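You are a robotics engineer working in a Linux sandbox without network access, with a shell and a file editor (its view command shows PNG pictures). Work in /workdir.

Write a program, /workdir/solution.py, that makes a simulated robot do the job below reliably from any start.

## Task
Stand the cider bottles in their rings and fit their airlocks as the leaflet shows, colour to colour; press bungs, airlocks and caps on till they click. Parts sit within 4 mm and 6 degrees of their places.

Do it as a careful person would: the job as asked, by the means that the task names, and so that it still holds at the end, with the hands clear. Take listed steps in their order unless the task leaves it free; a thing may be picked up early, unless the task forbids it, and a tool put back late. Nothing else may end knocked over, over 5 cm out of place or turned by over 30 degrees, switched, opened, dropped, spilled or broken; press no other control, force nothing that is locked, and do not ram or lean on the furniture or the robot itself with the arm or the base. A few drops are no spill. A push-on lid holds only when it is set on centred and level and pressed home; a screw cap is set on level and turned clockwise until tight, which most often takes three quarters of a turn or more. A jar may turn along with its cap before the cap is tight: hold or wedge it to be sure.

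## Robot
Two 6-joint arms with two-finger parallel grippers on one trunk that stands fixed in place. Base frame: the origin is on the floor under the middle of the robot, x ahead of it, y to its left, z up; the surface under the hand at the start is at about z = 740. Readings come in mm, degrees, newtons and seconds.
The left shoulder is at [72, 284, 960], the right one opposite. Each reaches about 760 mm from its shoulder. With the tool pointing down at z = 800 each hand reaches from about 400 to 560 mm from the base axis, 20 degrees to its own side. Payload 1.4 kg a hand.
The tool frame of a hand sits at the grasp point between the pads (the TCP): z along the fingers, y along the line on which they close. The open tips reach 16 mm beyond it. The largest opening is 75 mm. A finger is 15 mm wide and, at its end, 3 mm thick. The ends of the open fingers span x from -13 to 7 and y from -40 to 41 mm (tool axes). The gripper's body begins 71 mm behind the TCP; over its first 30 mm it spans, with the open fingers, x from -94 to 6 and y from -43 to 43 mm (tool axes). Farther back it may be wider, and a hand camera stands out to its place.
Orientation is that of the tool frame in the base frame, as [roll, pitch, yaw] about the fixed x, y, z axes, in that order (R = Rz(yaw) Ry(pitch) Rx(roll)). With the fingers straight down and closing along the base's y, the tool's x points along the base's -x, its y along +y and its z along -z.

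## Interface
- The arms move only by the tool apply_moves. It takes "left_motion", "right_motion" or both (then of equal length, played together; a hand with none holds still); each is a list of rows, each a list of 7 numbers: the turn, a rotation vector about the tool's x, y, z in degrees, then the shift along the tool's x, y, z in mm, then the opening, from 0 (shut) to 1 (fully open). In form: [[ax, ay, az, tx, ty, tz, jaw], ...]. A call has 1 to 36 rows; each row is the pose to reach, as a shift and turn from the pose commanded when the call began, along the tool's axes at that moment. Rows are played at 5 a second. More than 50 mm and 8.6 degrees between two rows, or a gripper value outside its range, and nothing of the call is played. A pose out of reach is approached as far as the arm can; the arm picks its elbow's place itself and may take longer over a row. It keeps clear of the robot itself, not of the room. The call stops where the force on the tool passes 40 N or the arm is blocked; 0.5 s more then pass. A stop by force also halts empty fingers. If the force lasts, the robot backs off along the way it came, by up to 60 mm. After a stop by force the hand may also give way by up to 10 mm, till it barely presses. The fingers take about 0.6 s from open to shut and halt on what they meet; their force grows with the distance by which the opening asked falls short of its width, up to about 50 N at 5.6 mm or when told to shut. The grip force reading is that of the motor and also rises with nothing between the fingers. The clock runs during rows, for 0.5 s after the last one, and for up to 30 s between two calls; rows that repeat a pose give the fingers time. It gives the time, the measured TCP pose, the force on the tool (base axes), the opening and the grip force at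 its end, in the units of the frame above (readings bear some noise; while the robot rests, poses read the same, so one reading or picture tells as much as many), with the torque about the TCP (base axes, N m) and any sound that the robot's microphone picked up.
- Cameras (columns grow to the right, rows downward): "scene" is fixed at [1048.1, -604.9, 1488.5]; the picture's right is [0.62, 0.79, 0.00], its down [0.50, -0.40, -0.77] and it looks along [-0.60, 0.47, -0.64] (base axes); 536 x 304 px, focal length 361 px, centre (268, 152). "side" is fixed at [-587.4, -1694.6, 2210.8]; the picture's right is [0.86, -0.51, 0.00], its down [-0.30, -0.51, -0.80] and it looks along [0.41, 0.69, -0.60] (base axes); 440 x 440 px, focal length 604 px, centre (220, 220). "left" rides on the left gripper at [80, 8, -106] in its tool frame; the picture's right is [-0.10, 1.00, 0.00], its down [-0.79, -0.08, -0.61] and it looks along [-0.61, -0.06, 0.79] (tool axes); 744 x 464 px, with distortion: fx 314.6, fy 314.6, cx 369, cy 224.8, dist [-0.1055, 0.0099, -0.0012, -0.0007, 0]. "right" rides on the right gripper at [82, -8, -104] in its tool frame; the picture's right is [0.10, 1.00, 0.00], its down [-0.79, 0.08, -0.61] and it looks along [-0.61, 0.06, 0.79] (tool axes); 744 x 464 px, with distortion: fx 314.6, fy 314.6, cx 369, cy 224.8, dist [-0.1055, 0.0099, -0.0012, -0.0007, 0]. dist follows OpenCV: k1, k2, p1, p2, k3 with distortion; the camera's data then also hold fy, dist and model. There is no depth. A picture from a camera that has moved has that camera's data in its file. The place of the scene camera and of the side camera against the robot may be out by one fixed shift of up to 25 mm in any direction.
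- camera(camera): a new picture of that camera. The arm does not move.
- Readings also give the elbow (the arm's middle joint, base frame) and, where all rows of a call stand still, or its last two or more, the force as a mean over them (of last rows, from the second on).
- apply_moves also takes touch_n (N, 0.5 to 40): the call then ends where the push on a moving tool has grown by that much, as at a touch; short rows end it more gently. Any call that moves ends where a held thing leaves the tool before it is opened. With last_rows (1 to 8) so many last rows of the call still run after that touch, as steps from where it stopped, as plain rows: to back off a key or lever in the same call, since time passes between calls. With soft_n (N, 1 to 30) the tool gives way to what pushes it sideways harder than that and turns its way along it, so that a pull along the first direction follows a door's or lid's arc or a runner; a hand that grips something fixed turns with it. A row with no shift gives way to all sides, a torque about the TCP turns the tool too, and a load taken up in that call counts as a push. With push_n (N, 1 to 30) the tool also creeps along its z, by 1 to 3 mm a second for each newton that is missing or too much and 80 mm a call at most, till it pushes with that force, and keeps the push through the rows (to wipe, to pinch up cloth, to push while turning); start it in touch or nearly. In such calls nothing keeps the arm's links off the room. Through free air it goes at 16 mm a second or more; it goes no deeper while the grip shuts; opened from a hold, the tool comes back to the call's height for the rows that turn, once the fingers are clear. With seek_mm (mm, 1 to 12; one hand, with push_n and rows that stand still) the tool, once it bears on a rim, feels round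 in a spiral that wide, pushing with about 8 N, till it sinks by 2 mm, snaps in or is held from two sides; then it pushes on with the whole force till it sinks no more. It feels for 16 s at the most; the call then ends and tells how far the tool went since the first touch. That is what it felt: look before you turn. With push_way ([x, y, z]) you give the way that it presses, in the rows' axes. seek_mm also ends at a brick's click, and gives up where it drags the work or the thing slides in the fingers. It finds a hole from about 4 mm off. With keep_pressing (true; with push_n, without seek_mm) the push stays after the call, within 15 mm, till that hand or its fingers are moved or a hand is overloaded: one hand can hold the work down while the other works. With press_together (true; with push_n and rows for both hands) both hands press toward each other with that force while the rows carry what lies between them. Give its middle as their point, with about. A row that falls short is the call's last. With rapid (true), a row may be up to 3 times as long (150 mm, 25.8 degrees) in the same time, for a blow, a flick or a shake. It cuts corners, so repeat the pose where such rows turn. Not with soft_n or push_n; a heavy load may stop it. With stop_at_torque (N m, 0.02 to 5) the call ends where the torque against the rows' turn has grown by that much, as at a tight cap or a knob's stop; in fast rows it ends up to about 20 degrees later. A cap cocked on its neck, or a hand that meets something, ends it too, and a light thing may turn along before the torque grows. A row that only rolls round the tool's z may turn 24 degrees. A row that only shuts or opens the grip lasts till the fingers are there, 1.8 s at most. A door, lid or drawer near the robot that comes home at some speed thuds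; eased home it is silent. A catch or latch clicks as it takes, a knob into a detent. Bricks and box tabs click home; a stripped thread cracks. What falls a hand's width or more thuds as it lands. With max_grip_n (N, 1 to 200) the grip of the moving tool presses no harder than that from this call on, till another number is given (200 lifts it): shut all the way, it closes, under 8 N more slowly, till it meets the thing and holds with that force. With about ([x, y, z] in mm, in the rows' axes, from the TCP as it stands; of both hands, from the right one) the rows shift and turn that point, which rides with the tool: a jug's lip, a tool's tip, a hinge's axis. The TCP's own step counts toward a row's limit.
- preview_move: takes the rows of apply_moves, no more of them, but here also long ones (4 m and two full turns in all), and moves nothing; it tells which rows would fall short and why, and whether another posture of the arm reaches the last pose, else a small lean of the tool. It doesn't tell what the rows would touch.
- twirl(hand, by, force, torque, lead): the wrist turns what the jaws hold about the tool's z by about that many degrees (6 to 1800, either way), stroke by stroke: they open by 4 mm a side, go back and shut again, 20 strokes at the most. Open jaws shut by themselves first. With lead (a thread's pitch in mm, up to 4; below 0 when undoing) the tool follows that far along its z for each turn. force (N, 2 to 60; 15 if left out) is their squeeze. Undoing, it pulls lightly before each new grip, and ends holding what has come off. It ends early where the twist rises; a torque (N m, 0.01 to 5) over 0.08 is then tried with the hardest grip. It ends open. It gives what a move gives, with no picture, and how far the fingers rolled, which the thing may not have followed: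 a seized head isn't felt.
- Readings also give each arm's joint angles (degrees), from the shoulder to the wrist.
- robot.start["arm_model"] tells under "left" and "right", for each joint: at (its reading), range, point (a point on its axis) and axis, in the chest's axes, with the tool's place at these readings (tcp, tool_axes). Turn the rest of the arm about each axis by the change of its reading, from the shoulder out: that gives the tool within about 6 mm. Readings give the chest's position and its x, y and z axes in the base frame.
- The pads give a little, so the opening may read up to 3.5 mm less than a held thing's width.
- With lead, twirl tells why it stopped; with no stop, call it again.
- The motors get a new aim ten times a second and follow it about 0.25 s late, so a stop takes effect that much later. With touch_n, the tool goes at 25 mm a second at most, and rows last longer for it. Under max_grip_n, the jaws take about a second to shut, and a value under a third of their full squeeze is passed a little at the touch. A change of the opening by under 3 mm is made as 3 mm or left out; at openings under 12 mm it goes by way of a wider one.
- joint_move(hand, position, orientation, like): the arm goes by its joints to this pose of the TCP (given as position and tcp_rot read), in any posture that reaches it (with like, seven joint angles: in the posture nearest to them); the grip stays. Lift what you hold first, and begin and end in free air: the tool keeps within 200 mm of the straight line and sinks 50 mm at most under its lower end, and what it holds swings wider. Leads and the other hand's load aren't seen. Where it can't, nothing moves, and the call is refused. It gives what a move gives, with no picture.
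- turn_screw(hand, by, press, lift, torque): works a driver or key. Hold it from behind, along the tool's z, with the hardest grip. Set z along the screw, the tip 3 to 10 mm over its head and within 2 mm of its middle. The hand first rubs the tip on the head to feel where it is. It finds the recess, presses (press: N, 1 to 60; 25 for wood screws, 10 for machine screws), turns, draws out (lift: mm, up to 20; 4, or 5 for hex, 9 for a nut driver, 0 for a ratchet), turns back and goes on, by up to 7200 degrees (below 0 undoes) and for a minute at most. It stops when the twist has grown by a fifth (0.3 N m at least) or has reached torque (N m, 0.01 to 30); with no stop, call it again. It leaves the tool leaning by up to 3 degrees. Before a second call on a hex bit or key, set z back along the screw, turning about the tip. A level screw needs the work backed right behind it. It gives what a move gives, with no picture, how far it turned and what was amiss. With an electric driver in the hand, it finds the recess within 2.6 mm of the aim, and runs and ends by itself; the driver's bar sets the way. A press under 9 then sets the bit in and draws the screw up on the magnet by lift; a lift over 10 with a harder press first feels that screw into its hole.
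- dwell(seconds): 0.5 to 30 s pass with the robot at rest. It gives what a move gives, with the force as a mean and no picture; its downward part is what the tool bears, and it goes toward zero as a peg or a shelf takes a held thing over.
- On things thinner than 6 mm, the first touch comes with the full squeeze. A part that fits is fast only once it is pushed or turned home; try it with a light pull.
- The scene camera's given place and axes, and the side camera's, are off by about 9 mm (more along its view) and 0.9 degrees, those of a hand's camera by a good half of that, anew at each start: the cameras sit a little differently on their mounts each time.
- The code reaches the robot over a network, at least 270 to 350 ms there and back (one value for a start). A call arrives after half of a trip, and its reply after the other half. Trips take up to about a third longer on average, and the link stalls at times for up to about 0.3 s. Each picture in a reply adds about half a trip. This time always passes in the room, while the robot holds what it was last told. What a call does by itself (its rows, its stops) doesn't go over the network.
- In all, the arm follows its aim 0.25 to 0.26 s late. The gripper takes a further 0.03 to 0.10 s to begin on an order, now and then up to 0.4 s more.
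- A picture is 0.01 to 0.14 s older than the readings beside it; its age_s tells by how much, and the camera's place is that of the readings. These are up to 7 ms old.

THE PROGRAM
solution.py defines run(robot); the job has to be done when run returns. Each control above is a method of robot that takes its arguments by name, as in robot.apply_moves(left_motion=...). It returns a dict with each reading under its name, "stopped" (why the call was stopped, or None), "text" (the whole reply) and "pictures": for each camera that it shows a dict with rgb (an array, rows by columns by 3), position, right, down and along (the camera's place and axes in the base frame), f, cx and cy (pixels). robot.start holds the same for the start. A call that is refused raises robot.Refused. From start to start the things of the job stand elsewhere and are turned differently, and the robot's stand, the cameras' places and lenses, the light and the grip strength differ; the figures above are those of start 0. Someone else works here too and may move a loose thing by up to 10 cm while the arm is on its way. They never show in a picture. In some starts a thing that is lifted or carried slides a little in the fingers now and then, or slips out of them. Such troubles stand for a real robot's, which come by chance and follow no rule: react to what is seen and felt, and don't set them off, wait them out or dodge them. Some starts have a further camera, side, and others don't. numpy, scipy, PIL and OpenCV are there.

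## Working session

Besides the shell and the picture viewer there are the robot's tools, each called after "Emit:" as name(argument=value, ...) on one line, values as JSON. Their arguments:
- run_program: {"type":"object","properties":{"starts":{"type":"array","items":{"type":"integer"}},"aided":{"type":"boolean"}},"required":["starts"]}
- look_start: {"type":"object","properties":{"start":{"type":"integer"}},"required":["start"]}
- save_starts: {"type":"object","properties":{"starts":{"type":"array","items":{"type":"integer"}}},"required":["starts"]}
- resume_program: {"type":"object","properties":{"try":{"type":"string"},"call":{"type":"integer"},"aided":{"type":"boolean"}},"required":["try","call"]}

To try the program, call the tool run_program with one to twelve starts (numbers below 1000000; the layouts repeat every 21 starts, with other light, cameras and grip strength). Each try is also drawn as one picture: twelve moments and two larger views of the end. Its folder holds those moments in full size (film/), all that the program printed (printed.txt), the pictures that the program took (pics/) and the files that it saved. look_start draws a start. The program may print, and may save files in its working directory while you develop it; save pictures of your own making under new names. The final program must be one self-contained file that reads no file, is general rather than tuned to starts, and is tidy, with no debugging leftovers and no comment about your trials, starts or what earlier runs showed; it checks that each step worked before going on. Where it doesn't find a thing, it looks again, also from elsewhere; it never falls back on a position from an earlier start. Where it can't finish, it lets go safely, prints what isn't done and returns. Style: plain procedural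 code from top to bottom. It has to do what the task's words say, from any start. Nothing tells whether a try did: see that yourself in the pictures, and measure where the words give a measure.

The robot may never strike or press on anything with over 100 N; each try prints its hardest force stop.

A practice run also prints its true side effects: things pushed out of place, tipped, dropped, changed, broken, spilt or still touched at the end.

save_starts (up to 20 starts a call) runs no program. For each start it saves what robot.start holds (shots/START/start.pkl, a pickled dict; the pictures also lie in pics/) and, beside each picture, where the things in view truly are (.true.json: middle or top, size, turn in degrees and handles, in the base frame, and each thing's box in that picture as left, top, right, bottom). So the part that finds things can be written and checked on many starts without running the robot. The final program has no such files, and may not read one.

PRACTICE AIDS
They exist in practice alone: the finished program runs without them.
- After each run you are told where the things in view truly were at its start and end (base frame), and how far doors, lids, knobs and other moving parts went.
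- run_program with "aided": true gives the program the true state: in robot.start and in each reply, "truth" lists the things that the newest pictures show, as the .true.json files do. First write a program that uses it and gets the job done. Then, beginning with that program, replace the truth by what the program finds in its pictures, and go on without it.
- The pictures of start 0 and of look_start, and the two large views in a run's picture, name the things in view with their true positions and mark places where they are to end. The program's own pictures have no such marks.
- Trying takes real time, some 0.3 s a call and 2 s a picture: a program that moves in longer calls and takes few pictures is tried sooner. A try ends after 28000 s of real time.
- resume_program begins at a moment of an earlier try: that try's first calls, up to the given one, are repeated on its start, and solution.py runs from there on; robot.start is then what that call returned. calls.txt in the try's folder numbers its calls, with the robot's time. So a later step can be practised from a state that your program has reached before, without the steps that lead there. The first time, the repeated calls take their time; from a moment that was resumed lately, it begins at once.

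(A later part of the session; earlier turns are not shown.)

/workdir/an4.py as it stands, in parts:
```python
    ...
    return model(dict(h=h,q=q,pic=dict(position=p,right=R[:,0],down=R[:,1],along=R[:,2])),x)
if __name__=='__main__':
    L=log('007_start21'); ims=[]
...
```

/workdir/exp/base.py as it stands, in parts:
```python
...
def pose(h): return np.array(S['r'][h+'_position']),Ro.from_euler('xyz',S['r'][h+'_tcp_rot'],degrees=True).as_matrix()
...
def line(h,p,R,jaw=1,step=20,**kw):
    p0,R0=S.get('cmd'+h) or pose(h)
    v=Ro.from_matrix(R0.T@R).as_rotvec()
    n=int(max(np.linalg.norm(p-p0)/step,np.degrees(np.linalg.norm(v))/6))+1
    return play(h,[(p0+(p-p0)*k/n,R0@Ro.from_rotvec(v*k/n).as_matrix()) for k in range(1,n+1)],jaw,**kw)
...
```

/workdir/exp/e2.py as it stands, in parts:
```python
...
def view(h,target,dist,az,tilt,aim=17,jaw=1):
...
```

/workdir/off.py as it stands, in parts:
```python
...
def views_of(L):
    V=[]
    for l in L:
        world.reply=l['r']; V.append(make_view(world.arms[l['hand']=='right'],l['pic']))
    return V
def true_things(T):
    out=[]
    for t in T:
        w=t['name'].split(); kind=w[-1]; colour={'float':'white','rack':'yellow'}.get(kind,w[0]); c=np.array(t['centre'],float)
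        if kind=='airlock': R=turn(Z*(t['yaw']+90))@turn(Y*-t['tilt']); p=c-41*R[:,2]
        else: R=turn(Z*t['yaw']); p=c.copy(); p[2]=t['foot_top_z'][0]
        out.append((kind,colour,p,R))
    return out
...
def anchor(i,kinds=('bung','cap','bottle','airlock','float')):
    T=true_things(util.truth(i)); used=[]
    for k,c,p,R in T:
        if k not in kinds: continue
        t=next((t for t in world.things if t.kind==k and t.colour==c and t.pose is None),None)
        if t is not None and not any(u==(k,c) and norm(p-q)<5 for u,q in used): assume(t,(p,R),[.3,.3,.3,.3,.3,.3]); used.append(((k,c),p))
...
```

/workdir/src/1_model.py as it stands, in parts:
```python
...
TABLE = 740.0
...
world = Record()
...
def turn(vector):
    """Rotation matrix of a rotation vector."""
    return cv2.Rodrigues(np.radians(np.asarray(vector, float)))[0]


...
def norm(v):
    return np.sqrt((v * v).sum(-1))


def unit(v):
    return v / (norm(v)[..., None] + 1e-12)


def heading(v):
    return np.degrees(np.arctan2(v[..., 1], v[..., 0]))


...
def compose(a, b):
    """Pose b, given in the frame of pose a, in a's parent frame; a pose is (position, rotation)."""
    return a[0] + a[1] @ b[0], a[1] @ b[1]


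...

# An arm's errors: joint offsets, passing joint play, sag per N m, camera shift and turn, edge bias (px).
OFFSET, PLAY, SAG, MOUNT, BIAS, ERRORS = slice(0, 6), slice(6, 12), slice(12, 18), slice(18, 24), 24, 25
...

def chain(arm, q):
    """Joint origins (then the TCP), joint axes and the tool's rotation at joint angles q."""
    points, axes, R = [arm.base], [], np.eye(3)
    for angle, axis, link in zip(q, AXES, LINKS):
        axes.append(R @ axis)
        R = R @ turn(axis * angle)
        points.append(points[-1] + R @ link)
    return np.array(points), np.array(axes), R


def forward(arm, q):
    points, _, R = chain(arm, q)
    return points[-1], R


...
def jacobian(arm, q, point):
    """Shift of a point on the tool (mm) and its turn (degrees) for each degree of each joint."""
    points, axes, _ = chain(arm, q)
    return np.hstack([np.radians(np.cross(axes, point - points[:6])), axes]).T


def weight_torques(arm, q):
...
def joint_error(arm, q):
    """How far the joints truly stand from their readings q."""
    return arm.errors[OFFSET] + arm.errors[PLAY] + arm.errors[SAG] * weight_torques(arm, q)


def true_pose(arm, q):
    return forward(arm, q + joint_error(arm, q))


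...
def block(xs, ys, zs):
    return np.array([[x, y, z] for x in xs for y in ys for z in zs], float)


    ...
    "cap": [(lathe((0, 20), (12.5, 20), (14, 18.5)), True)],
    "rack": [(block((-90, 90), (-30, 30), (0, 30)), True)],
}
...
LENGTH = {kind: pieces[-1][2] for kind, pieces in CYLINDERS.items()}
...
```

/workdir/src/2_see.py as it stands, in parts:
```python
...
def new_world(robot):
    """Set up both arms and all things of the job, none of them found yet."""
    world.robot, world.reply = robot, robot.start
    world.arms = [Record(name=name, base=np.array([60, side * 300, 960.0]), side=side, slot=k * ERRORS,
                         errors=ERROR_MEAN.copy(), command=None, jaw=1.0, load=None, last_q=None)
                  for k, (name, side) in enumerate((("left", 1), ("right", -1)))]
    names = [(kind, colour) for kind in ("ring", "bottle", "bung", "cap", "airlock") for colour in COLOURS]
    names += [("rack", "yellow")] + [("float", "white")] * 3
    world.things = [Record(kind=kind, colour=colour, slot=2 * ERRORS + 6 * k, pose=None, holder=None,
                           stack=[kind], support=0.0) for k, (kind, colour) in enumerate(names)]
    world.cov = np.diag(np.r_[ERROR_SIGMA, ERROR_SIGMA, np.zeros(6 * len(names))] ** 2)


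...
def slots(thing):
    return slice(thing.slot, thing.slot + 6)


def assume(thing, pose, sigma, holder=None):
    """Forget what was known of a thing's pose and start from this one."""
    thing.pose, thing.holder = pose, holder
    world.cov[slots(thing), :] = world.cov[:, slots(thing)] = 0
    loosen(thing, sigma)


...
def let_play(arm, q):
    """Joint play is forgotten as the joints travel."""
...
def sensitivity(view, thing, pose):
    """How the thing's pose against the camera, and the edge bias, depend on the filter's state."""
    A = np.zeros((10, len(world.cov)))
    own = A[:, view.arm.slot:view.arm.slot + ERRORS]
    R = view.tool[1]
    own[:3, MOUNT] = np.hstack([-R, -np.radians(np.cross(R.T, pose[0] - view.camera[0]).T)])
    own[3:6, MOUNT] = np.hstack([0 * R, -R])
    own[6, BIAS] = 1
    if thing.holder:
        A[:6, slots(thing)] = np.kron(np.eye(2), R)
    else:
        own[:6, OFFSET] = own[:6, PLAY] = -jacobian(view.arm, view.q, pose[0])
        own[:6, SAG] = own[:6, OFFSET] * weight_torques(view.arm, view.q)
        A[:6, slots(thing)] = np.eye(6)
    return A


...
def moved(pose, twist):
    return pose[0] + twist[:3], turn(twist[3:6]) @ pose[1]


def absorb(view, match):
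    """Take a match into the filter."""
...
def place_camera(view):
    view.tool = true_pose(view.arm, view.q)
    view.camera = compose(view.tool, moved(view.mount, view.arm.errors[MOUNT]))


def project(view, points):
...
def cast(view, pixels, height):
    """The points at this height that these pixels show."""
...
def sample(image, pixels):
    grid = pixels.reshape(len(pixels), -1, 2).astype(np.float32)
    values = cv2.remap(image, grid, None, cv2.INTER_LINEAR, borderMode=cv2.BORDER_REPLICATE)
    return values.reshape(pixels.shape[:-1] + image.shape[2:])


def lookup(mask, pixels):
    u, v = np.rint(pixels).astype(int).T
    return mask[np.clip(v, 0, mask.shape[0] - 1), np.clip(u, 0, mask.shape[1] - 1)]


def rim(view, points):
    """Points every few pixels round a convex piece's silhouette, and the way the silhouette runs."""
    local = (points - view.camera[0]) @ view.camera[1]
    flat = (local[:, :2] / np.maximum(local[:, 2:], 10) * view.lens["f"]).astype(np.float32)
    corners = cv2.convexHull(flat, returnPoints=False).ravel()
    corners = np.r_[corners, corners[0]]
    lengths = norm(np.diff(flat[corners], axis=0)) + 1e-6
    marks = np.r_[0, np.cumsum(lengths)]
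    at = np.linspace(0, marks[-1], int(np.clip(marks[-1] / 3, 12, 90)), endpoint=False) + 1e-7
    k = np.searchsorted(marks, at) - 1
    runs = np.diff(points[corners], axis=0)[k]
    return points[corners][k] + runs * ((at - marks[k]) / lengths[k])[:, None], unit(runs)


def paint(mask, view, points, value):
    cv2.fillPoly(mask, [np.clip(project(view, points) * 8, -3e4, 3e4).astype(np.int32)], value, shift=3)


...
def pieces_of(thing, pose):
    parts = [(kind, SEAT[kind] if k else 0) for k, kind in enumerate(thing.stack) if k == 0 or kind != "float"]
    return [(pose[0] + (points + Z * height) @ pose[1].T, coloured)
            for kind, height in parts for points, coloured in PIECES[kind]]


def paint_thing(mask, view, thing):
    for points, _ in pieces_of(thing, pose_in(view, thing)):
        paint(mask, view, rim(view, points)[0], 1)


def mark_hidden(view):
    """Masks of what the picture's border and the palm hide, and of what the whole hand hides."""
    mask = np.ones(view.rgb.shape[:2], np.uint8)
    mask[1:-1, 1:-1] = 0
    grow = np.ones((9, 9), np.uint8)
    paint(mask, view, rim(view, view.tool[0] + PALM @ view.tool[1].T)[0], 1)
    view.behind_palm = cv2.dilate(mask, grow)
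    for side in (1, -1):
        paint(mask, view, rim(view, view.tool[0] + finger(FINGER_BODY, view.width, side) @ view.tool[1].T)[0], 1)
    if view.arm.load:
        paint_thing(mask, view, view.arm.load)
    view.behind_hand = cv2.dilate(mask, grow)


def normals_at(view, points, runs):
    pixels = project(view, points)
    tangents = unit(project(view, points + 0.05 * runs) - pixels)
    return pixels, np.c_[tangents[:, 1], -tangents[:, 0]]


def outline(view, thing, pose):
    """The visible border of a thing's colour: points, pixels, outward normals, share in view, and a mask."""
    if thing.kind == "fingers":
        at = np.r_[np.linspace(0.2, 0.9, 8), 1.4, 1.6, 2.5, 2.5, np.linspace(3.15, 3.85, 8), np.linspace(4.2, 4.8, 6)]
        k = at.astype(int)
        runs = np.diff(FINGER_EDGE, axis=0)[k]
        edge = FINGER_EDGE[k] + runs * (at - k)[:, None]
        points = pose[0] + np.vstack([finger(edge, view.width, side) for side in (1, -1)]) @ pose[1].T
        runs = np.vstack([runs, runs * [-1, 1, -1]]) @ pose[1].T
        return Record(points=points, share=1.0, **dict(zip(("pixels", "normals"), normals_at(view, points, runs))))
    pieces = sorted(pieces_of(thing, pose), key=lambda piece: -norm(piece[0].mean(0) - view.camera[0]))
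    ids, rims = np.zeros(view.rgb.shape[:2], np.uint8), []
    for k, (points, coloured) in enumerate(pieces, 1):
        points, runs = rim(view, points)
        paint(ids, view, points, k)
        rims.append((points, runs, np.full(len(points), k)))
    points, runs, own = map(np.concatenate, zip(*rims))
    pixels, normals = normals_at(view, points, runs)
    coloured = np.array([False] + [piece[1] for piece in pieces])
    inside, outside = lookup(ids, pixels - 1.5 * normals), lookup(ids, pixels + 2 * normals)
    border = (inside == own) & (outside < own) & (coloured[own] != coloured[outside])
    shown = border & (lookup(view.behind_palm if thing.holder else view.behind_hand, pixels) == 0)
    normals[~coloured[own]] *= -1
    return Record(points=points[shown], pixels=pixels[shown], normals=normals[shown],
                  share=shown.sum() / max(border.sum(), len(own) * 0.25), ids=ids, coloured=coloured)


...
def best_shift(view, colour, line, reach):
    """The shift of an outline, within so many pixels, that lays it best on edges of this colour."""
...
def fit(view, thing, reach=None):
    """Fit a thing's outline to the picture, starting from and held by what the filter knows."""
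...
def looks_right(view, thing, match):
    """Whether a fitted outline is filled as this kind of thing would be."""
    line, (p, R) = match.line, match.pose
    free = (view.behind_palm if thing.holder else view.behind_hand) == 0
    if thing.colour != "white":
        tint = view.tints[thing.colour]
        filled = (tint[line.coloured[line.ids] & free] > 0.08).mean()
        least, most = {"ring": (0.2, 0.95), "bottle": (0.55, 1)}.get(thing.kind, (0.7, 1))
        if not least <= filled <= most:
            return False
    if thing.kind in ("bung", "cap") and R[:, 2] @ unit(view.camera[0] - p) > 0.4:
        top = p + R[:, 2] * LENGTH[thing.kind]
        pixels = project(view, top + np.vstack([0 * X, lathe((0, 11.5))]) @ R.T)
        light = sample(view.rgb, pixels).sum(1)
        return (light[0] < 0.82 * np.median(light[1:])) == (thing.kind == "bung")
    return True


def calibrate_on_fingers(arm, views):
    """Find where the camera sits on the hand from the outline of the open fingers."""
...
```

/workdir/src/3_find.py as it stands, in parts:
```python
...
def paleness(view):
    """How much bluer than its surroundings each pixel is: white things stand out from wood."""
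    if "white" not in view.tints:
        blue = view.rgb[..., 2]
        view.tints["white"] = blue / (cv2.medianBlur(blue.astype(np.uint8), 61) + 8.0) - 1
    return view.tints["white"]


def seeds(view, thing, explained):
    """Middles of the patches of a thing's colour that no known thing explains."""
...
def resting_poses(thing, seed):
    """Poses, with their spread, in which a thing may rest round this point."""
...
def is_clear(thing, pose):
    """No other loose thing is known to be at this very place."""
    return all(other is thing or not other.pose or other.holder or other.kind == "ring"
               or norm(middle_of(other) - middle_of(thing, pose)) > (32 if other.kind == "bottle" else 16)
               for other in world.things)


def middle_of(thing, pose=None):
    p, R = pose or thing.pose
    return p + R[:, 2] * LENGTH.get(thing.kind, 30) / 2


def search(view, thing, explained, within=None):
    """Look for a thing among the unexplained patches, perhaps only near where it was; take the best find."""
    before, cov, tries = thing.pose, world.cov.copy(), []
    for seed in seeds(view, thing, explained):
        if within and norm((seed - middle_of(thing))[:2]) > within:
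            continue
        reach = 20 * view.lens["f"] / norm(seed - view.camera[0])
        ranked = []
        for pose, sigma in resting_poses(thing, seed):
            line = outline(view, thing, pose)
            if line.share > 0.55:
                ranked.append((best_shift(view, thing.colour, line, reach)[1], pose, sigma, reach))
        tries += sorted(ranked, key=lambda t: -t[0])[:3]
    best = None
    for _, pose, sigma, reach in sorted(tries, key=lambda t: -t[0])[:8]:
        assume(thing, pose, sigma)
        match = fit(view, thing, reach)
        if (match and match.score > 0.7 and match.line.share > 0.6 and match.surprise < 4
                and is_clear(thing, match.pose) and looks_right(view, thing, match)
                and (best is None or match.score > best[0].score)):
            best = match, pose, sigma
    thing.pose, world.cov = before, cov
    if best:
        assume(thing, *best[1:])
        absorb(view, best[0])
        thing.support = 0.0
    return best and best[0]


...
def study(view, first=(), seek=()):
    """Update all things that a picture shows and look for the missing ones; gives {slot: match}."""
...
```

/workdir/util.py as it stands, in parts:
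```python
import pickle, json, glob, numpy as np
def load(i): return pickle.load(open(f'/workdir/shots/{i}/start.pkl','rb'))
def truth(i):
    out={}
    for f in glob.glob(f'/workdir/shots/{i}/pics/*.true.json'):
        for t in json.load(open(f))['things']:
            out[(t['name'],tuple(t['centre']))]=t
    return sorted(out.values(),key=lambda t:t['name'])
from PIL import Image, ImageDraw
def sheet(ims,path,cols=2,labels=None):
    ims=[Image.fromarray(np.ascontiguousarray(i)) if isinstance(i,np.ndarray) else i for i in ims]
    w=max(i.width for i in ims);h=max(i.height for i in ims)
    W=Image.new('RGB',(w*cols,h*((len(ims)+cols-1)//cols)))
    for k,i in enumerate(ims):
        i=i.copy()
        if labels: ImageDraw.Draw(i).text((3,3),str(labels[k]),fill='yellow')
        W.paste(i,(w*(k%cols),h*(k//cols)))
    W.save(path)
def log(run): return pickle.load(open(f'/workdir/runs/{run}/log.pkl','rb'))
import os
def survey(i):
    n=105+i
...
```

```bash
cd /workdir; cat > t10.py <<'E'
from off import *
from scipy.optimize import least_squares
D={**pickle.load(open('p1.pkl','rb')),**pickle.load(open('p2.pkl','rb'))}
G={'off':[1,2,2,4,2,3],'mount':[.3,.3,.3,.15,.15,.15],'sag':[1e-4,.1,.1,.4,.4,.1],'bshift':[20,10,10],'btilt':[1,1],'gain':[.02]*6,
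 'len':[5]*4,'lat':[5]*2,'tw':[1]*6,'ysag':[.1],'tool':[4,4,4,1,1]}
def fw(arm,q,get,tau):
    p,R=arm.base.copy(),np.eye(3); ln=get('len'); lat=get('lat'); tw=get('tw')
    for j,(a,ax,link) in enumerate(zip(q,AXES,LINKS)):
        R=R@turn(ax*a)
        if j==0: R=R@turn([tw[0],0,0]); link=link+[ln[0],lat[0],0]
        if j==1: R=R@turn([tw[1],0,tw[2]]); link=link+[0,0,ln[1]]
        if j==2: R=R@turn([tw[3],0,tw[4]]); link=link+[0,lat[1],ln[2]]
        if j==3: link=link+[0,0,ln[3]]
        p=p+R@link
    t=get('tool'); return p+R@t[:3],R@turn([t[3],t[4],0])
def fitone(ps,groups):
    sl={};n=0
    for g in groups: sl[g]=slice(n,n+len(G[g])); n+=len(G[g])
    sig=np.concatenate([G[g] for g in groups]); arm=Record(base=ps[0]['base']); taus=[weight_torques(arm,p['q']) for p in ps]
    def f(z):
        x=z*sig; get=lambda g:x[sl[g]] if g in sl else np.zeros(len(G[g])); out=[]
        for p,tau in zip(ps,taus):
            q=p['q']; t=fw(arm,q+get('off')+get('sag')*tau+get('gain')*(q-[0,15,70,80,0,0]),get,tau)
            B=turn(np.r_[get('btilt'),0]); t=(arm.base+get('bshift')+B@(t[0]-arm.base),B@t[1])
            v=Record(camera=compose(t,moved(p['mount'],p['m0']+get('mount'))),lens=p['lens'])
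            out.append(((project(v,p['P'])-p['U'])*p['N']).sum(1)/1.0)
        return np.r_[np.concatenate(out),z]
    r=least_squares(f,np.zeros(n),method='lm'); return r.fun[:-n].std(),r.x*sig,sl
base=['off','mount','sag','bshift','btilt']
for extra in eval(sys.argv[1]):
    R=[fitone(ps,base+extra) for key,ps in D.items() if len(ps)>=7]
    Xs=np.array([r[1] for r in R]); print(extra,'rms med %.3f'%np.median([r[0] for r in R]),len(R)); sl=R[0][2]
    for g in ['off','sag','bshift','btilt']+extra:
        k=100 if g in('gain','f','k1') else 1
        print('     ',g,Xs[:,sl[g]].mean(0)*k,Xs[:,sl[g]].std(0)*k)
    if not extra:
        for h in (0,1):
            A=np.c_[Xs[h::2,:6],np.ones(21)]; c=np.linalg.lstsq(A,Xs[h::2,sl['bshift']],rcond=None)[0]; print(c.T,(Xs[h::2,sl['bshift']]-A@c).std(0))
E
export OMP_NUM_THREADS=1 OPENBLAS_NUM_THREADS=1;python t10.py "[[],['len'],['tool']]" > o1 & python t10.py "[['lat','tw'],['len','lat','tw','tool','gain']]" > o2; wait; cat o1 o2
```

```text
[] rms med 0.464 42
      off [ 0.08  0.58 -1.29  1.16  0.21 -0.56] [0.35 0.4  0.76 2.71 1.16 2.26]
      sag [0.   0.04 0.06 0.13 1.01 0.  ] [0.   0.02 0.06 0.17 0.37 0.  ]
      bshift [ 0.75  1.17 -5.05] [10.38  2.08  3.33]
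      btilt [-0.17 -0.85] [0.18 0.33]
[[ 0.33 -1.53  3.01  4.4   0.04 -0.03  0.39]
 [-3.05 -0.88 -0.18 -0.03  2.07 -0.6   0.95]
 [-6.19  3.43  1.63 -0.65  1.27 -0.05 -4.46]] [1.06 0.53 1.45]
[[-0.47  0.7   3.27  4.1   0.54 -0.24 -0.43]
 [-5.61  0.14 -0.23 -0.03  2.65 -0.71  0.33]
 [ 2.58  1.05  1.67 -0.83 -0.09 -0.13 -2.4 ]] [1.   0.81 1.52]
['len'] rms med 0.454 42
      off [ 0.08  0.64 -1.07  0.86  0.21 -0.56] [0.34 0.79 0.99 2.81 1.16 2.25]
      sag [0.   0.03 0.07 0.18 0.94 0.  ] [0.   0.03 0.05 0.16 0.41 0.  ]
      bshift [ 0.7   1.16 -3.88] [10.32  2.02  3.3 ]
      btilt [-0.17 -0.86] [0.18 0.33]
      len [ 0.99  0.37 -1.7   0.23] [2.8  1.66 2.16 3.6 ]
['tool'] rms med 0.460 42
      off [ 0.08  0.65 -1.08  1.07  0.2  -0.59] [0.35 0.43 0.87 2.71 1.16 2.26]
      sag [0.   0.03 0.04 0.05 0.72 0.  ] [0.   0.02 0.06 0.17 0.39 0.  ]
      bshift [ 1.    1.06 -6.22] [10.4   2.12  3.51]
      btilt [-0.16 -0.83] [0.18 0.33]
      tool [ 0.63  0.24 -1.89  0.05  0.03] [0.79 1.05 1.57 0.15 0.13]
['lat', 'tw'] rms med 0.435 42
      off [-0.07  0.49 -0.74  0.81  0.14 -0.55] [0.4  0.49 0.75 2.75 1.44 2.25]
      sag [0.   0.04 0.04 0.17 0.79 0.  ] [0.   0.02 0.06 0.15 0.39 0.  ]
      bshift [ 0.88  0.89 -3.91] [10.25  2.1   3.55]
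      btilt [-0.13 -0.9 ] [0.2  0.33]
      lat [0.03 0.05] [0.98 0.91]
      tw [-0.14  0.    0.08 -0.09  0.02  0.  ] [0.3  0.22 0.19 0.27 0.83 0.  ]
['len', 'lat', 'tw', 'tool', 'gain'] rms med 0.397 42
      off [-0.02  0.38 -0.05  0.76 -0.01 -0.57] [0.36 0.58 0.56 2.41 1.35 2.23]
      sag [ 0.    0.01  0.    0.06  0.08 -0.  ] [0.   0.02 0.04 0.12 0.15 0.  ]
      bshift [ 2.62  1.14 -4.15] [9.94 2.13 3.32]
      btilt [-0.14 -0.8 ] [0.21 0.33]
      len [-0.49  0.74 -0.5  -0.23] [1.42 1.75 2.08 1.48]
      lat [-0. -0.] [0.8  0.81]
      tw [-0.14  0.03  0.07 -0.   -0.12  0.  ] [0.26 0.17 0.2  0.25 0.71 0.  ]
      tool [ 0.52  0.13 -0.05  0.04 -0.08] [1.01 0.92 1.83 0.16 0.16]
      gain [ 0.3   0.23 -0.39  0.01 -0.95  0.02] [0.21 0.51 0.45 1.22 0.58 0.16]
```

```bash
cd /workdir; python - <<'E'
import re
s=open('src/1_model.py').read()
a=s.index("# An arm's errors"); b=s.index("def chain")
s=s[:a]+'''# An arm's errors: joint offsets, passing joint play, sag per N m, shift and turn of its foot and of
# its camera, and the bias of edges in its pictures (px).
OFFSET, PLAY, SAG, FOOT, MOUNT = (slice(k, k + 6) for k in range(0, 30, 6))
BIAS, ERRORS = 30, 31
ERROR_MEAN = np.r_[0, 0.6, -1.3, 1.1, 0, 0, np.zeros(6), 0, 0.04, 0.06, 0.15, 0.4, 0,
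                   0.5, 0.5, -5, -0.15, -0.85, 0, np.zeros(7)]
ERROR_SIGMA = np.r_[0.6, 0.7, 1.0, 2.8, 1.5, 2.5, 0.16, 0.1, 0.1, 0.15, 0.2, 0.2, 0, 0.04, 0.07, 0.25, 0.4, 0.1,
                    3, 3, 3.5, 0.3, 0.45, 0, 5.5, 5.5, 5.5, 0.4, 0.4, 0.4, 0.25]
HOME = np.array([0, 20, 80, 80, 0, 0.0])  # the posture round which the read position is about right


'''+s[b:]
s=s.replace('''    return forward(arm, q + joint_error(arm, q))
''','''    return compose(foot_error(arm), forward(arm, q + joint_error(arm, q)))


def foot_error(arm):
    R = turn(arm.errors[FOOT][3:])
    return arm.base + arm.errors[FOOT][:3] - R @ arm.base, R
''')
open('src/1_model.py','w').write(s)
s=open('src/2_see.py').read()
s=s.replace('''    world.cov = np.diag(np.r_[ERROR_SIGMA, ERROR_SIGMA, np.zeros(6 * len(names))] ** 2)
''','''    world.cov = np.zeros((2 * ERRORS + 6 * len(names),) * 2)
    for arm in world.arms:
        root = np.eye(ERRORS)
        root[FOOT, OFFSET][:3] = -jacobian(arm, HOME, forward(arm, HOME)[0])[:3]
        own = slice(arm.slot, arm.slot + ERRORS)
        world.cov[own, own] = root * ERROR_SIGMA ** 2 @ root.T
''')
s=s.replace('''        A[:6, slots(thing)] = np.eye(6)
''','''        own[:6, FOOT] = -np.eye(6)
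        own[:3, FOOT][:, 3:] = -np.radians(np.cross(np.eye(3), pose[0] - view.arm.base).T)
        A[:6, slots(thing)] = np.eye(6)
''')
open('src/2_see.py','w').write(s)
E
cat > t2.py <<'E'
from off import *
def report(i,T,lim=3):
    s=f'{i:2d} '; A=[];B=[];names=[]
    for t in world.things:
        if not t.pose: s+=f' MISSING-{t.kind}-{t.colour}'; continue
        c=[p+R[:,2]*LENGTH.get(k,30)/2 for k,col,p,R in T if k==t.kind and col==t.colour]
        if c: A.append(middle_of(t)); B.append(min(c,key=lambda p:norm(p-A[-1]))); names.append(t)
    A,B=np.array(A),np.array(B); raw=np.median(norm(A-B)); w=norm(A-B)<raw+15
    for _ in range(3):
        a,b=A[w].mean(0),B[w].mean(0); u,v=A[w]-a,B[w]-b; ang=np.degrees(np.arctan2(np.cross(u,v)[:,2].sum(),(u*v)[:,:2].sum()))
        e=norm((A-a)@turn(Z*ang).T+b-B); w=e<3*np.median(e)+1
    for t,x in zip(names,e):
        if x>lim or t.support<1.5: s+=f' {t.kind}-{t.colour[0]} e{x:.0f} s{t.support:.1f}'
    return s+f' | raw {raw:.1f} med {np.median(e):.1f}'
if __name__=='__main__':
  for i in map(int,sys.argv[1:]):
    t0=time.time()
    L=util.survey(i); new_world(Record(start=L[0]['r'])); V=views_of(L)
    for arm in world.arms: calibrate_on_fingers(arm,[v for v in V if v.arm is arm])
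    n=[len(study(v)) for v in V]
    print(report(i,true_things(util.truth(i))),sum(n),'%.1fs'%(time.time()-t0),flush=True)
E
cat > both.sh <<'E'
export OMP_NUM_THREADS=1 OPENBLAS_NUM_THREADS=1; python $1 0 1 2 3 4 5 6 7 8 9 10 > o1 2>&1 & python $1 11 12 13 14 15 16 17 18 19 20 >o2 2>&1; wait; cat o1 o2
E
bash both.sh t2.py
```

```text
 0  MISSING-ring-red MISSING-rack-yellow bottle-r e4 s2.8 bottle-b e3 s11.1 cap-g e3 s6.6 airlock-r e22 s0.0 | raw 3.3 med 1.7 163 3.7s
 1  | raw 3.4 med 0.8 200 3.0s
 2  airlock-r e32 s10.1 float-w e646 s0.0 float-w e240 s0.0 | raw 3.2 med 1.2 192 2.7s
 3  airlock-b e23 s4.0 float-w e12 s0.5 | raw 3.3 med 1.9 185 2.8s
 4  MISSING-bottle-green MISSING-bottle-blue airlock-g e32 s5.8 airlock-b e4 s0.5 float-w e259 s1.2 | raw 17.3 med 1.4 146 3.4s
 5  MISSING-rack-yellow bung-b e3 s3.8 airlock-r e889 s0.5 float-w e387 s0.6 float-w e309 s0.0 | raw 3.8 med 0.9 169 3.5s
 6  MISSING-rack-yellow bottle-r e4 s0.8 | raw 3.6 med 1.5 205 3.8s
 7  MISSING-rack-yellow bottle-r e4 s1.7 bottle-g e6 s4.8 bottle-b e6 s5.0 bung-g e4 s11.4 bung-b e4 s11.4 cap-r e3 s14.3 | raw 6.2 med 2.4 202 3.4s
 8  MISSING-ring-red bottle-r e3 s4.1 | raw 4.9 med 1.0 200 3.5s
 9  MISSING-rack-yellow | raw 2.7 med 1.3 193 3.5s
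10  airlock-r e3 s9.0 float-w e297 s0.5 | raw 1.8 med 0.7 181 3.0s
11  MISSING-rack-yellow airlock-g e217 s0.0 float-w e399 s2.2 | raw 10.5 med 0.7 193 3.3s
12  airlock-g e7 s3.1 rack-y e1 s0.6 | raw 2.2 med 0.9 207 3.3s
13  MISSING-rack-yellow airlock-r e33 s7.4 airlock-g e29 s3.4 airlock-b e434 s0.0 | raw 2.6 med 0.6 199 3.7s
14  MISSING-cap-red MISSING-rack-yellow bottle-b e5 s6.4 airlock-r e33 s7.7 | raw 4.0 med 2.0 196 3.5s
15  airlock-r e316 s2.7 | raw 1.2 med 0.6 199 4.8s
16  MISSING-rack-yellow bottle-g e3 s5.6 airlock-b e8 s5.9 | raw 2.6 med 1.7 185 3.3s
17  MISSING-rack-yellow bottle-r e7 s3.4 bottle-g e4 s3.2 bottle-b e7 s4.1 bung-r e4 s8.3 bung-b e5 s10.7 cap-r e4 s12.3 cap-g e3 s6.2 airlock-r e35 s10.1 | raw 8.6 med 3.0 200 2.9s
18  MISSING-rack-yellow float-w e367 s1.1 | raw 2.5 med 0.7 199 3.6s
19  MISSING-rack-yellow | raw 4.1 med 1.5 224 3.1s
20  cap-g e0 s0.8 airlock-b e22 s0.0 rack-y e1 s0.7 float-w e651 s0.0 | raw 1.2 med 0.6 153 2.7s
```

```bash
cd /workdir; cat > t3.py <<'E'
from off import *
ims=[]
for i,k in ((0,18),(9,15),(14,15),(7,15)):
    L=util.survey(i); new_world(Record(start=L[0]['r'])); V=views_of(L); v=V[k]
    t=np.stack([v.tints['red']*400,v.tints['yellow']*900,paleness(v)*1000],-1).clip(0,255).astype(np.uint8)
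    ims+=[v.lens['rgb'][:300],t[:300]]
util.sheet(ims,'view/a.png',2)
print([(i,t) for i in range(21) for t in util.truth(i) if 'rack' in t['name']][:4])
E
python t3.py
```

```text
[(0, {'name': 'airlock rack', 'centre': [610.0, -350.0, 755.0], 'size': [180.0, 60.0, 30.0], 'yaw': -90.0, 'tilt': 0, 'foot_top_z': [740.0, 770.0], 'box': [136, 305, 189, 345]}), (5, {'name': 'airlock rack', 'centre': [560.0, -50.0, 755.0], 'size': [180.0, 60.0, 30.0], 'yaw': -90.0, 'tilt': 0, 'foot_top_z': [740.0, 770.0], 'box': [112, 229, 242, 279]}), (6, {'name': 'airlock rack', 'centre': [598.0, -297.0, 755.0], 'size': [180.0, 60.0, 30.0], 'yaw': -90.0, 'tilt': 0, 'foot_top_z': [740.0, 770.0], 'box': [-36, 268, 58, 308]}), (7, {'name': 'airlock rack', 'centre': [547.0, 46.0, 755.0], 'size': [180.0, 60.0, 30.0], 'yaw': -86.0, 'tilt': 0, 'foot_top_z': [740.0, 770.0], 'box': [179, 246, 313, 295]})]
```

View /workdir/view/a.png

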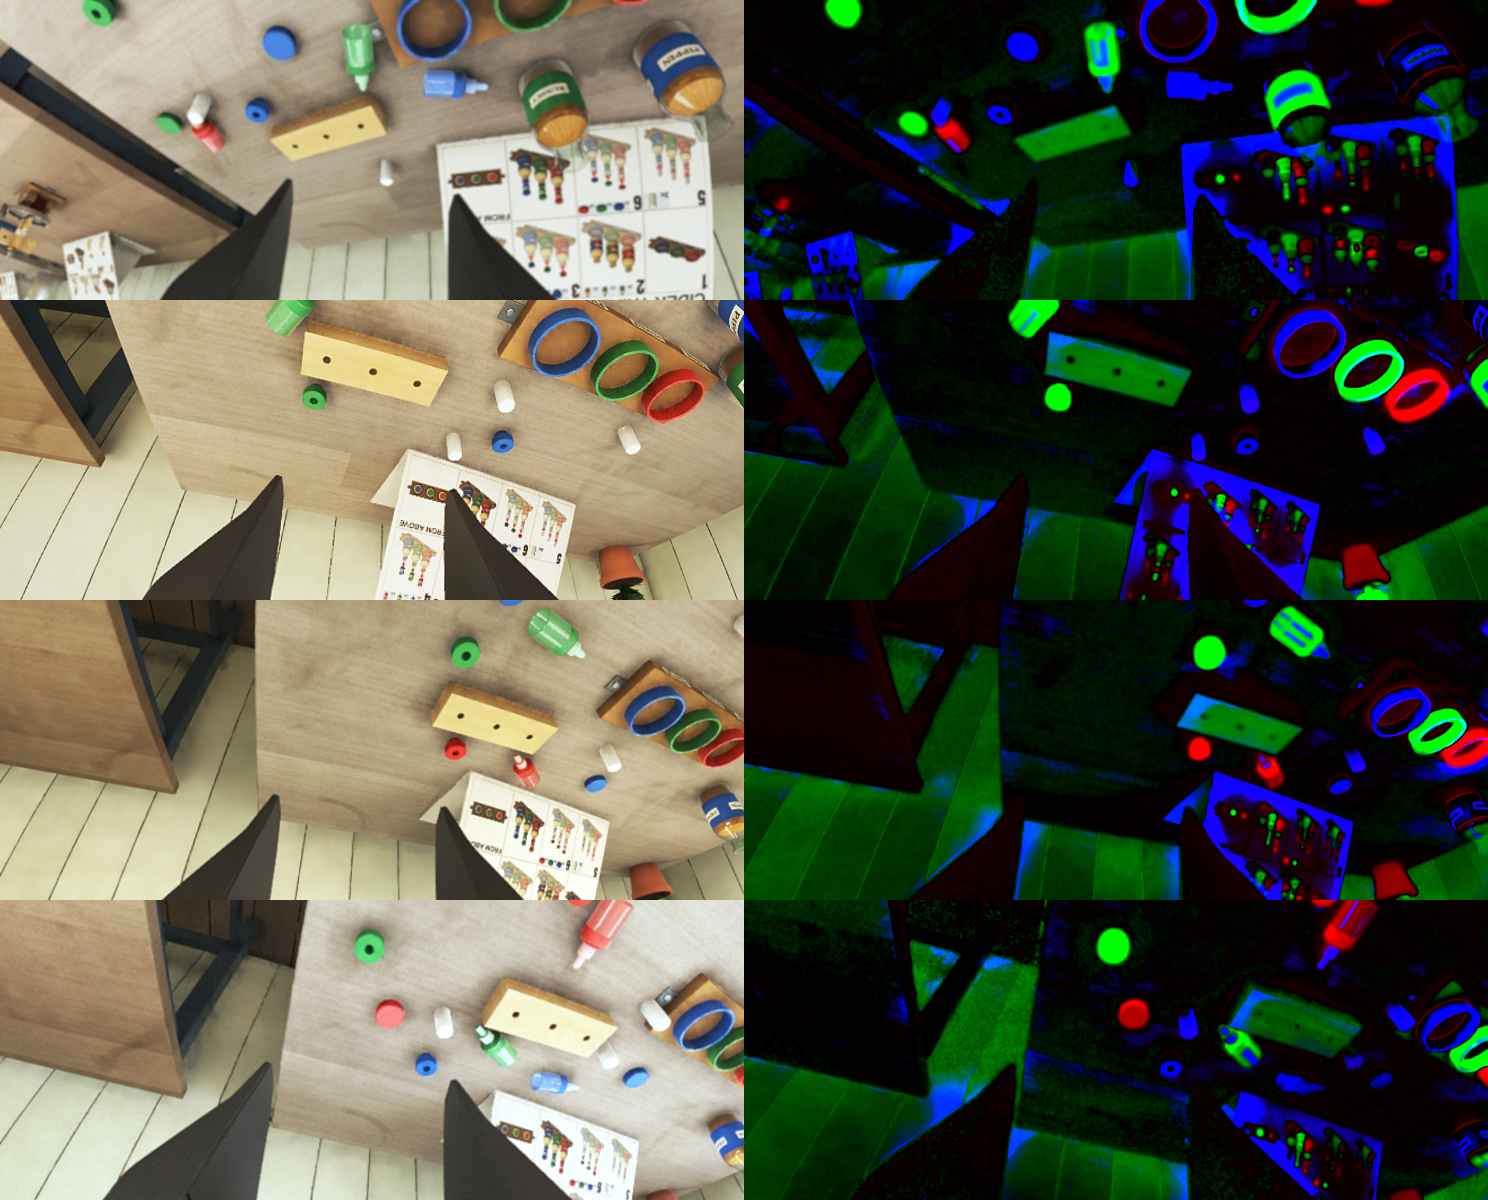

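```bash
cd /workdir; cat > t3.py <<'E'
from off import *
ims=[]
for i,ks in ((0,(6,18)),(9,(6,15)),(4,(6,7)),(14,(6,14))):
    L=util.survey(i); new_world(Record(start=L[0]['r'])); V=views_of(L)
    for arm in world.arms: calibrate_on_fingers(arm,[v for v in V if v.arm is arm])
    anchor(i,('bung','cap','bottle')); world.things=[t for t in world.things if t.pose]
    for v in V: study(v)
    for k in ks:
        v=V[k]; study(v)
        xs,ys=np.meshgrid(np.arange(1000,400,-1.7),np.arange(750,-450,-1.7),indexing='ij'); P=np.stack([xs,ys,0*xs+740],-1)
        im=sample(v.lens['rgb'],project(v,P)).copy()
        for x in range(500,1000,100): cv2.line(im,(0,int((1000-x)/1.7)),(800,int((1000-x)/1.7)),(0,0,255),1); cv2.putText(im,str(x),(0,int((1000-x)/1.7)),0,.4,(255,0,0))
        for y in range(-400,750,100): cv2.line(im,(int((750-y)/1.7),0),(int((750-y)/1.7),400),(0,0,255),1); cv2.putText(im,str(y),(int((750-y)/1.7),345),0,.4,(255,0,0))
        ims.append(im)
util.sheet(ims,'view/a.png',2)
E
python t3.py
```

```text
(no output)
```

View /workdir/view/a.png

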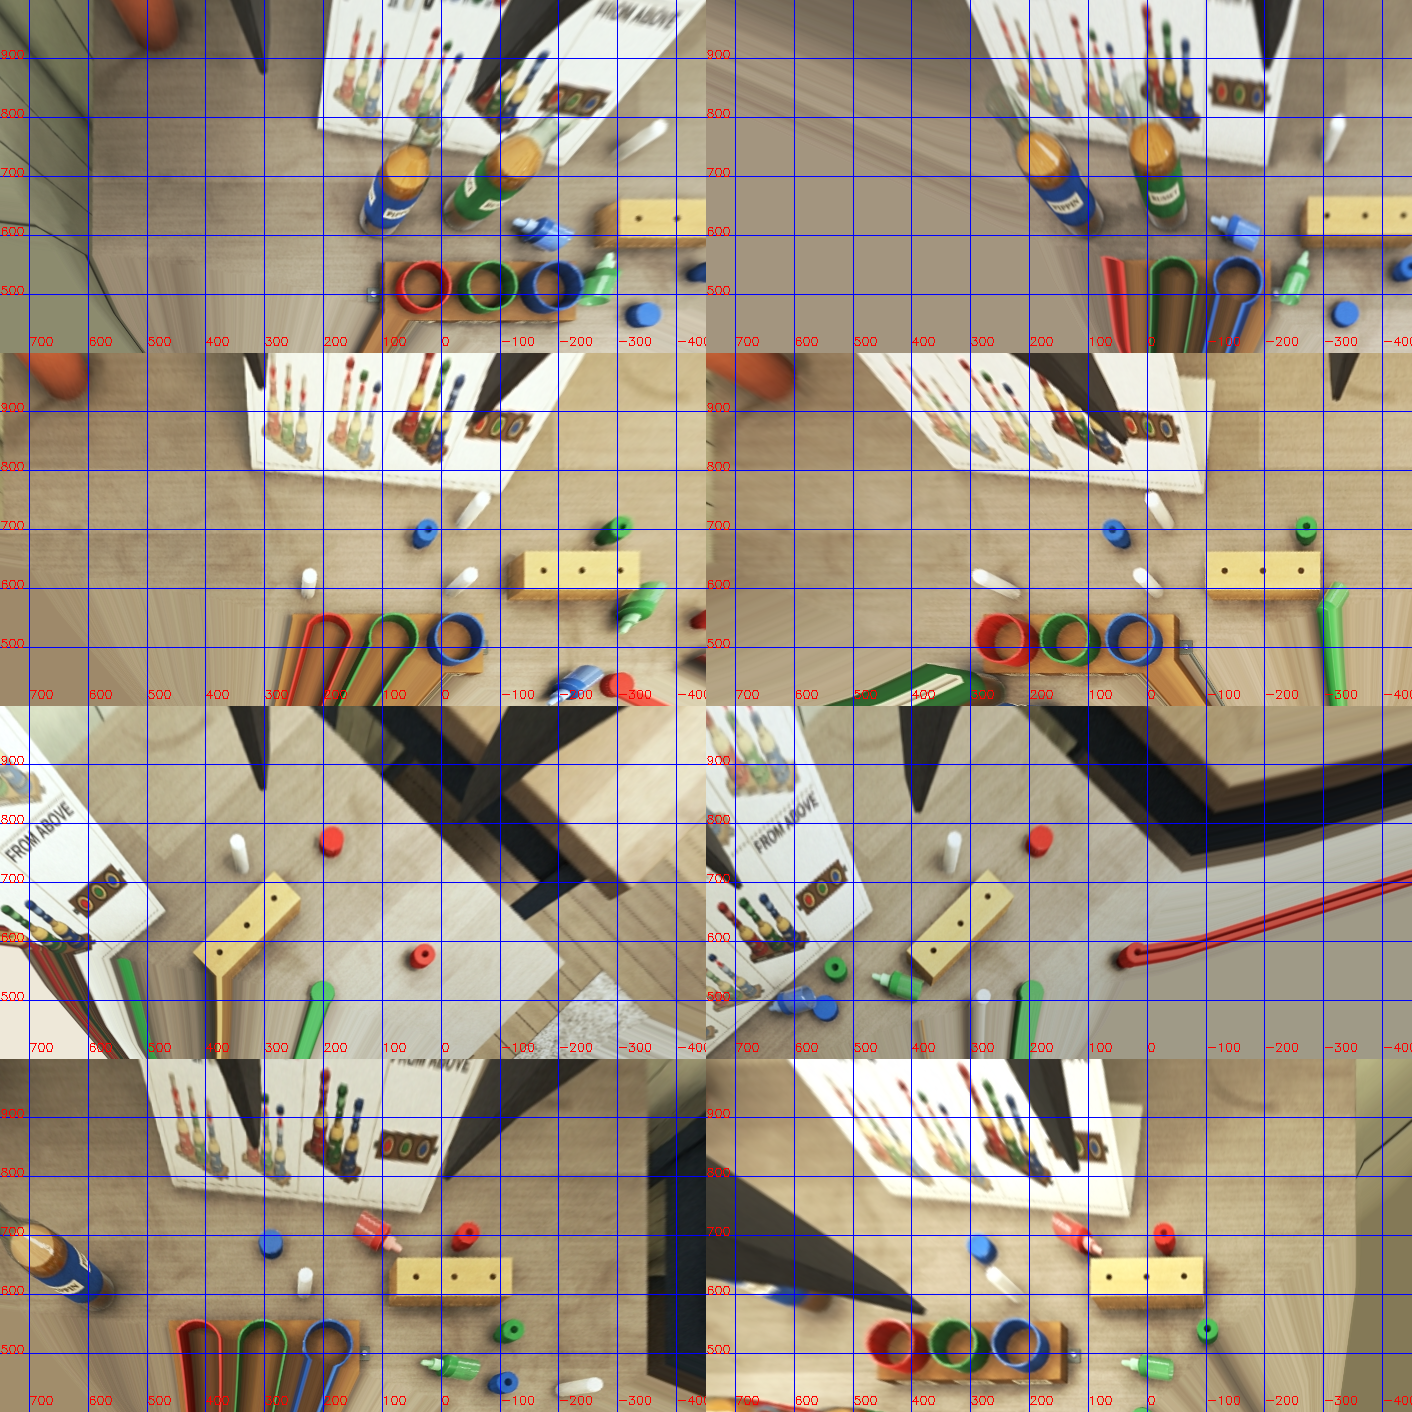

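```bash
cd /workdir; python - <<'E'
s=open('src/1_model.py').read()
s=s.replace('''"rack": [(block((-90, 90), (-30, 30), (0, 30)), True)],''','''"rack": [(block((-90, 90), (-30, 30), (0, 29.9)), False), (block((-90, 90), (-30, 30), (30,)), True)],''')
open('src/1_model.py','w').write(s)
s=open('src/2_see.py').read()
s=s.replace('''    view.behind_hand = cv2.dilate(mask, grow)
''','''    view.behind_hand = cv2.dilate(mask, grow)
    view.nearest, view.owner = np.full(mask.shape, 1e6, np.float32), np.zeros_like(mask)
    pieces = [(norm(points.mean(0) - view.camera[0]), points, thing.slot) for thing in world.things
              if thing.pose and not thing.holder and thing.kind != "ring" for points, _ in pieces_of(thing, thing.pose)]
    for distance, points, slot in sorted(pieces, key=lambda piece: -piece[0]):
        if in_front(view, points):
            points = rim(view, points)[0]
            paint(view.nearest, view, points, distance)
            paint(view.owner, view, points, slot)
''')
s=s.replace('''"""Masks of what the picture's border and the palm hide, and of what the whole hand hides."""''','''"""Note what the palm hides, what the whole hand hides, and which thing is foremost at each pixel."""''')
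s=s.replace('''def rim(view''','''def in_front(view, points):
    return ((points - view.camera[0]) @ view.camera[1][:, 2]).min() > 10


def rim(view''')
s=s.replace('''    normals[~coloured[own]] *= -1
''','''    covered = lookup(view.nearest, pixels) < norm(points - view.camera[0]) + 3
    shown &= ~covered | (lookup(view.owner, pixels) == thing.slot)
    normals[~coloured[own]] *= -1
''')
s=s.replace('''    free = (view.behind_palm if thing.holder else view.behind_hand) == 0
''','''    free = (view.behind_palm if thing.holder else view.behind_hand) == 0
    free &= (view.nearest > norm(p - view.camera[0])) | (view.owner == thing.slot)
''')
s=s.replace('''        light = sample(view.rgb, pixels).sum(1)
        return (light[0]''','''        light = sample(view.rgb, pixels).sum(1)
        return not lookup(free, pixels)[0] or (light[0]''')
s=s.replace('''stack=[kind], support=0.0)''','''stack=[kind])''')
open('src/2_see.py','w').write(s)
s=open('src/3_find.py').read()
a=s.index("def search(")
s=s[:a]+'''def remember():
    return world.cov.copy(), [arm.errors.copy() for arm in world.arms], [thing.pose for thing in world.things]


def restore(memory):
    world.cov = memory[0].copy()
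    for arm, errors in zip(world.arms, memory[1]):
        arm.errors = errors.copy()
    for thing, pose in zip(world.things, memory[2]):
        thing.pose = pose


def candidates(view, thing, near=None):
    """Poses in which a thing would explain an unexplained patch of its colour, the best first."""
    explained = np.zeros_like(view.behind_hand)
    for other in world.things:
        if other.pose and other is not thing and not other.holder:
            paint_thing(explained, view, other)
    tries, found, memory = [], [], remember()
    for seed in seeds(view, thing, cv2.dilate(explained, np.ones((3, 3)))):
        if near is None or norm((seed - near)[:2]) < 150:
            reach = 20 * view.lens["f"] / norm(seed - view.camera[0])
            lines = [(outline(view, thing, pose), pose, sigma) for pose, sigma in resting_poses(thing, seed)]
            ranked = [(best_shift(view, thing.colour, line, reach)[1], pose, sigma, reach)
                      for line, pose, sigma in lines if line.share > 0.35 and len(line.points) >= 10]
            tries += sorted(ranked, key=lambda t: -t[0])[:5]
    for _, pose, sigma, reach in sorted(tries, key=lambda t: -t[0])[:10]:
        assume(thing, pose, sigma)
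        match = fit(view, thing, reach)
        if (match and match.score > 0.65 and match.line.share > 0.35 and match.surprise < 4
                and is_clear(thing, match.pose) and looks_right(view, thing, match)):
            found.append((match, pose, sigma))
        restore(memory)
    return sorted(found, key=lambda f: -f[0].score * f[0].line.share)


def track(view, thing):
    """Match a known thing where it is expected."""
    match = fit(view, thing)
    if match and match.score > 0.5 and match.count >= 10 and match.surprise < 4.5 and (
            thing.holder or len(thing.stack) > 1 or looks_right(view, thing, match)):
        absorb(view, match)
        return match


def study(view, first=()):
    """Update all things that a picture shows; gives their matches by slot."""
    let_play(view.arm, view.q)
    place_camera(view)
    mark_hidden(view)
    shown = [t for t in world.things if t.pose and t.holder in (None, view.arm)]
    matches = {t.slot: track(view, t) for t in sorted(shown, key=lambda t: all(t is not f for f in first))}
    return {slot: match for slot, match in matches.items() if match}


def support(thing, views):
    """How strongly these pictures speak for the thing's pose (above 0) or against it."""
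    total = 0.0
    for view in views:
        place_camera(view)
        share = outline(view, thing, thing.pose).share
        if share > 0.3:
            match = track(view, thing)
            total += share * ((match.score ** 2 if match else 0) - 0.3)
    return total


def locate(thing, views, near=None):
    """Find a thing afresh: of all poses that some picture suggests, take the one that most pictures bear out."""
    thing.pose = thing.holder = None
    for view in views:
        place_camera(view)
        mark_hidden(view)
    memory, tried, best = remember(), [], (0.2, None)
    for view in views:
        place_camera(view)
        for match, pose, sigma in candidates(view, thing, near):
            if all(norm(match.pose[0] - p) > 5 for p in tried):
                tried.append(match.pose[0])
                assume(thing, pose, sigma)
                absorb(view, match)
                total = match.line.share * (match.score ** 2 - 0.3) + support(thing, [v for v in views if v is not view])
                best = max(best, (total, remember()), key=lambda b: b[0])
                restore(memory)
                place_camera(view)
        if best[0] > 4:
            break
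    restore(best[1] or memory)
    thing.support = best[0]
    return best[1] is not None


def find_leaflet(views):
    """The pose of the standing leaflet's front, from its long bottom edge; None if no picture shows it."""
    edges = []
    for view in views:
        place_camera(view)
        blue = view.rgb[..., 2]
        pale = cv2.morphologyEx((paleness(view) > 0.07).astype(np.uint8), cv2.MORPH_OPEN, np.ones((2, 2)))
        for contour in cv2.findContours(pale & (view.behind_hand == 0), cv2.RETR_EXTERNAL, cv2.CHAIN_APPROX_SIMPLE)[0]:
            corners = cast(view, cv2.approxPolyDP(cv2.convexHull(contour), 5, True), TABLE)
            for a, b in zip(corners, np.roll(corners, 1, 0)):
                middle, back = (a + b) / 2, unit(np.cross(Z, b - a))
                back *= np.sign(back @ middle)
                behind = ((corners - middle) @ back).max()
                if 380 < norm(a - b) < 440 and norm(middle[:2]) < 950 and behind > 60 and back @ unit(middle * [1, 1, 0]) > 0.8:
                    edges.append(np.r_[middle, back])
    if edges:
        edge = min(edges, key=lambda e: sum(min(norm(e - other), 30) for other in edges))
        return edge[:3], turn(Z * heading(edge[3:])) @ turn(Y * 18)


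def map_table(views):
    """Calibrate both arms on their survey pictures and find all things in them."""
    for arm in world.arms:
        calibrate_on_fingers(arm, [view for view in views if view.arm is arm])
    blank = world.cov.copy()
    plain = [thing for thing in world.things if thing.kind in ("bung", "cap")]
    for view in views:
        study(view)
        for thing in plain:
            for match, pose, sigma in [] if thing.pose else candidates(view, thing)[:1]:
                if match.score > 0.85 and match.line.share > 0.9:
                    assume(thing, pose, sigma)
                    absorb(view, match)
    for thing in world.things:
        if thing.pose is None or support(thing, views) < 1:
            locate(thing, views)
    world.cov = blank
    for thing in world.things:
        if thing.pose:
            assume(thing, thing.pose, np.minimum(resting_poses(thing, X)[0][1], 4))
    for view in views:
        study(view)
    world.leaflet = find_leaflet(views)
'''
open('src/3_find.py','w').write(s)
s=open('t2.py').read()
s=s.replace('''    for arm in world.arms: calibrate_on_fingers(arm,[v for v in V if v.arm is arm])
    n=[len(study(v)) for v in V]
''','''    map_table(V); n=[]
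''').replace("sum(n)","world.leaflet and (world.leaflet[0][:2].round(0),round(heading(world.leaflet[1][:,0])))").replace("t.support<1.5","getattr(t,'support',9)<1").replace("{t.support:.1f}","{getattr(t,\"support\",9):.1f}")
open('t2.py','w').write(s)
E
bash both.sh t2.py
```

```text
 0  MISSING-ring-red | raw 5.1 med 0.8 (array([756.,   3.]), -9) 12.1s
 1  MISSING-ring-red | raw 1.2 med 0.7 (array([785., 186.]), -12) 10.9s
 2  | raw 2.0 med 0.6 (array([772., 196.]), 6) 10.0s
 3  | raw 2.5 med 0.6 (array([788., 134.]), 5) 11.3s
 4  MISSING-ring-red MISSING-bottle-green MISSING-bottle-blue airlock-b e2 s0.6 | raw 3.9 med 0.7 (array([521., 634.]), 41) 14.7s
 5  | raw 4.5 med 0.6 (array([735., 207.]), 6) 10.7s
 6  MISSING-ring-red | raw 1.9 med 0.7 (array([786., -27.]), -7) 8.3s
 7  bottle-g e3 s3.4 bottle-b e4 s3.3 | raw 1.9 med 1.2 (array([724., 297.]), -2) 13.8s
 8  MISSING-ring-red | raw 2.1 med 0.7 (array([791., 241.]), -11) 8.5s
 9  MISSING-ring-red | raw 2.3 med 0.9 (array([785., 118.]), -6) 11.1s
10  | raw 1.6 med 0.6 (array([709., 386.]), -3) 11.1s
11  float-w e5 s2.8 | raw 7.6 med 0.7 (array([818.,  36.]), -16) 12.7s
12  MISSING-ring-red airlock-b e3 s8.2 | raw 0.9 med 0.6 (array([730., 130.]), -6) 15.9s
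13  MISSING-ring-red | raw 4.2 med 0.6 (array([779.,  28.]), 7) 10.8s
14  MISSING-ring-red MISSING-cap-red | raw 0.9 med 1.1 (array([769., 253.]), -6) 9.9s
15  | raw 1.4 med 0.7 None 11.4s
16  MISSING-ring-red | raw 3.0 med 0.7 (array([781., 211.]), -5) 10.6s
17  MISSING-ring-red | raw 3.1 med 0.6 (array([752., 346.]), 1) 8.5s
18  MISSING-ring-red | raw 1.5 med 0.7 (array([692., 217.]), 5) 11.9s
19  | raw 1.8 med 0.8 (array([792., 224.]), 11) 11.3s
20  MISSING-cap-green | raw 1.2 med 0.8 (array([709., 142.]), -4) 14.4s
```

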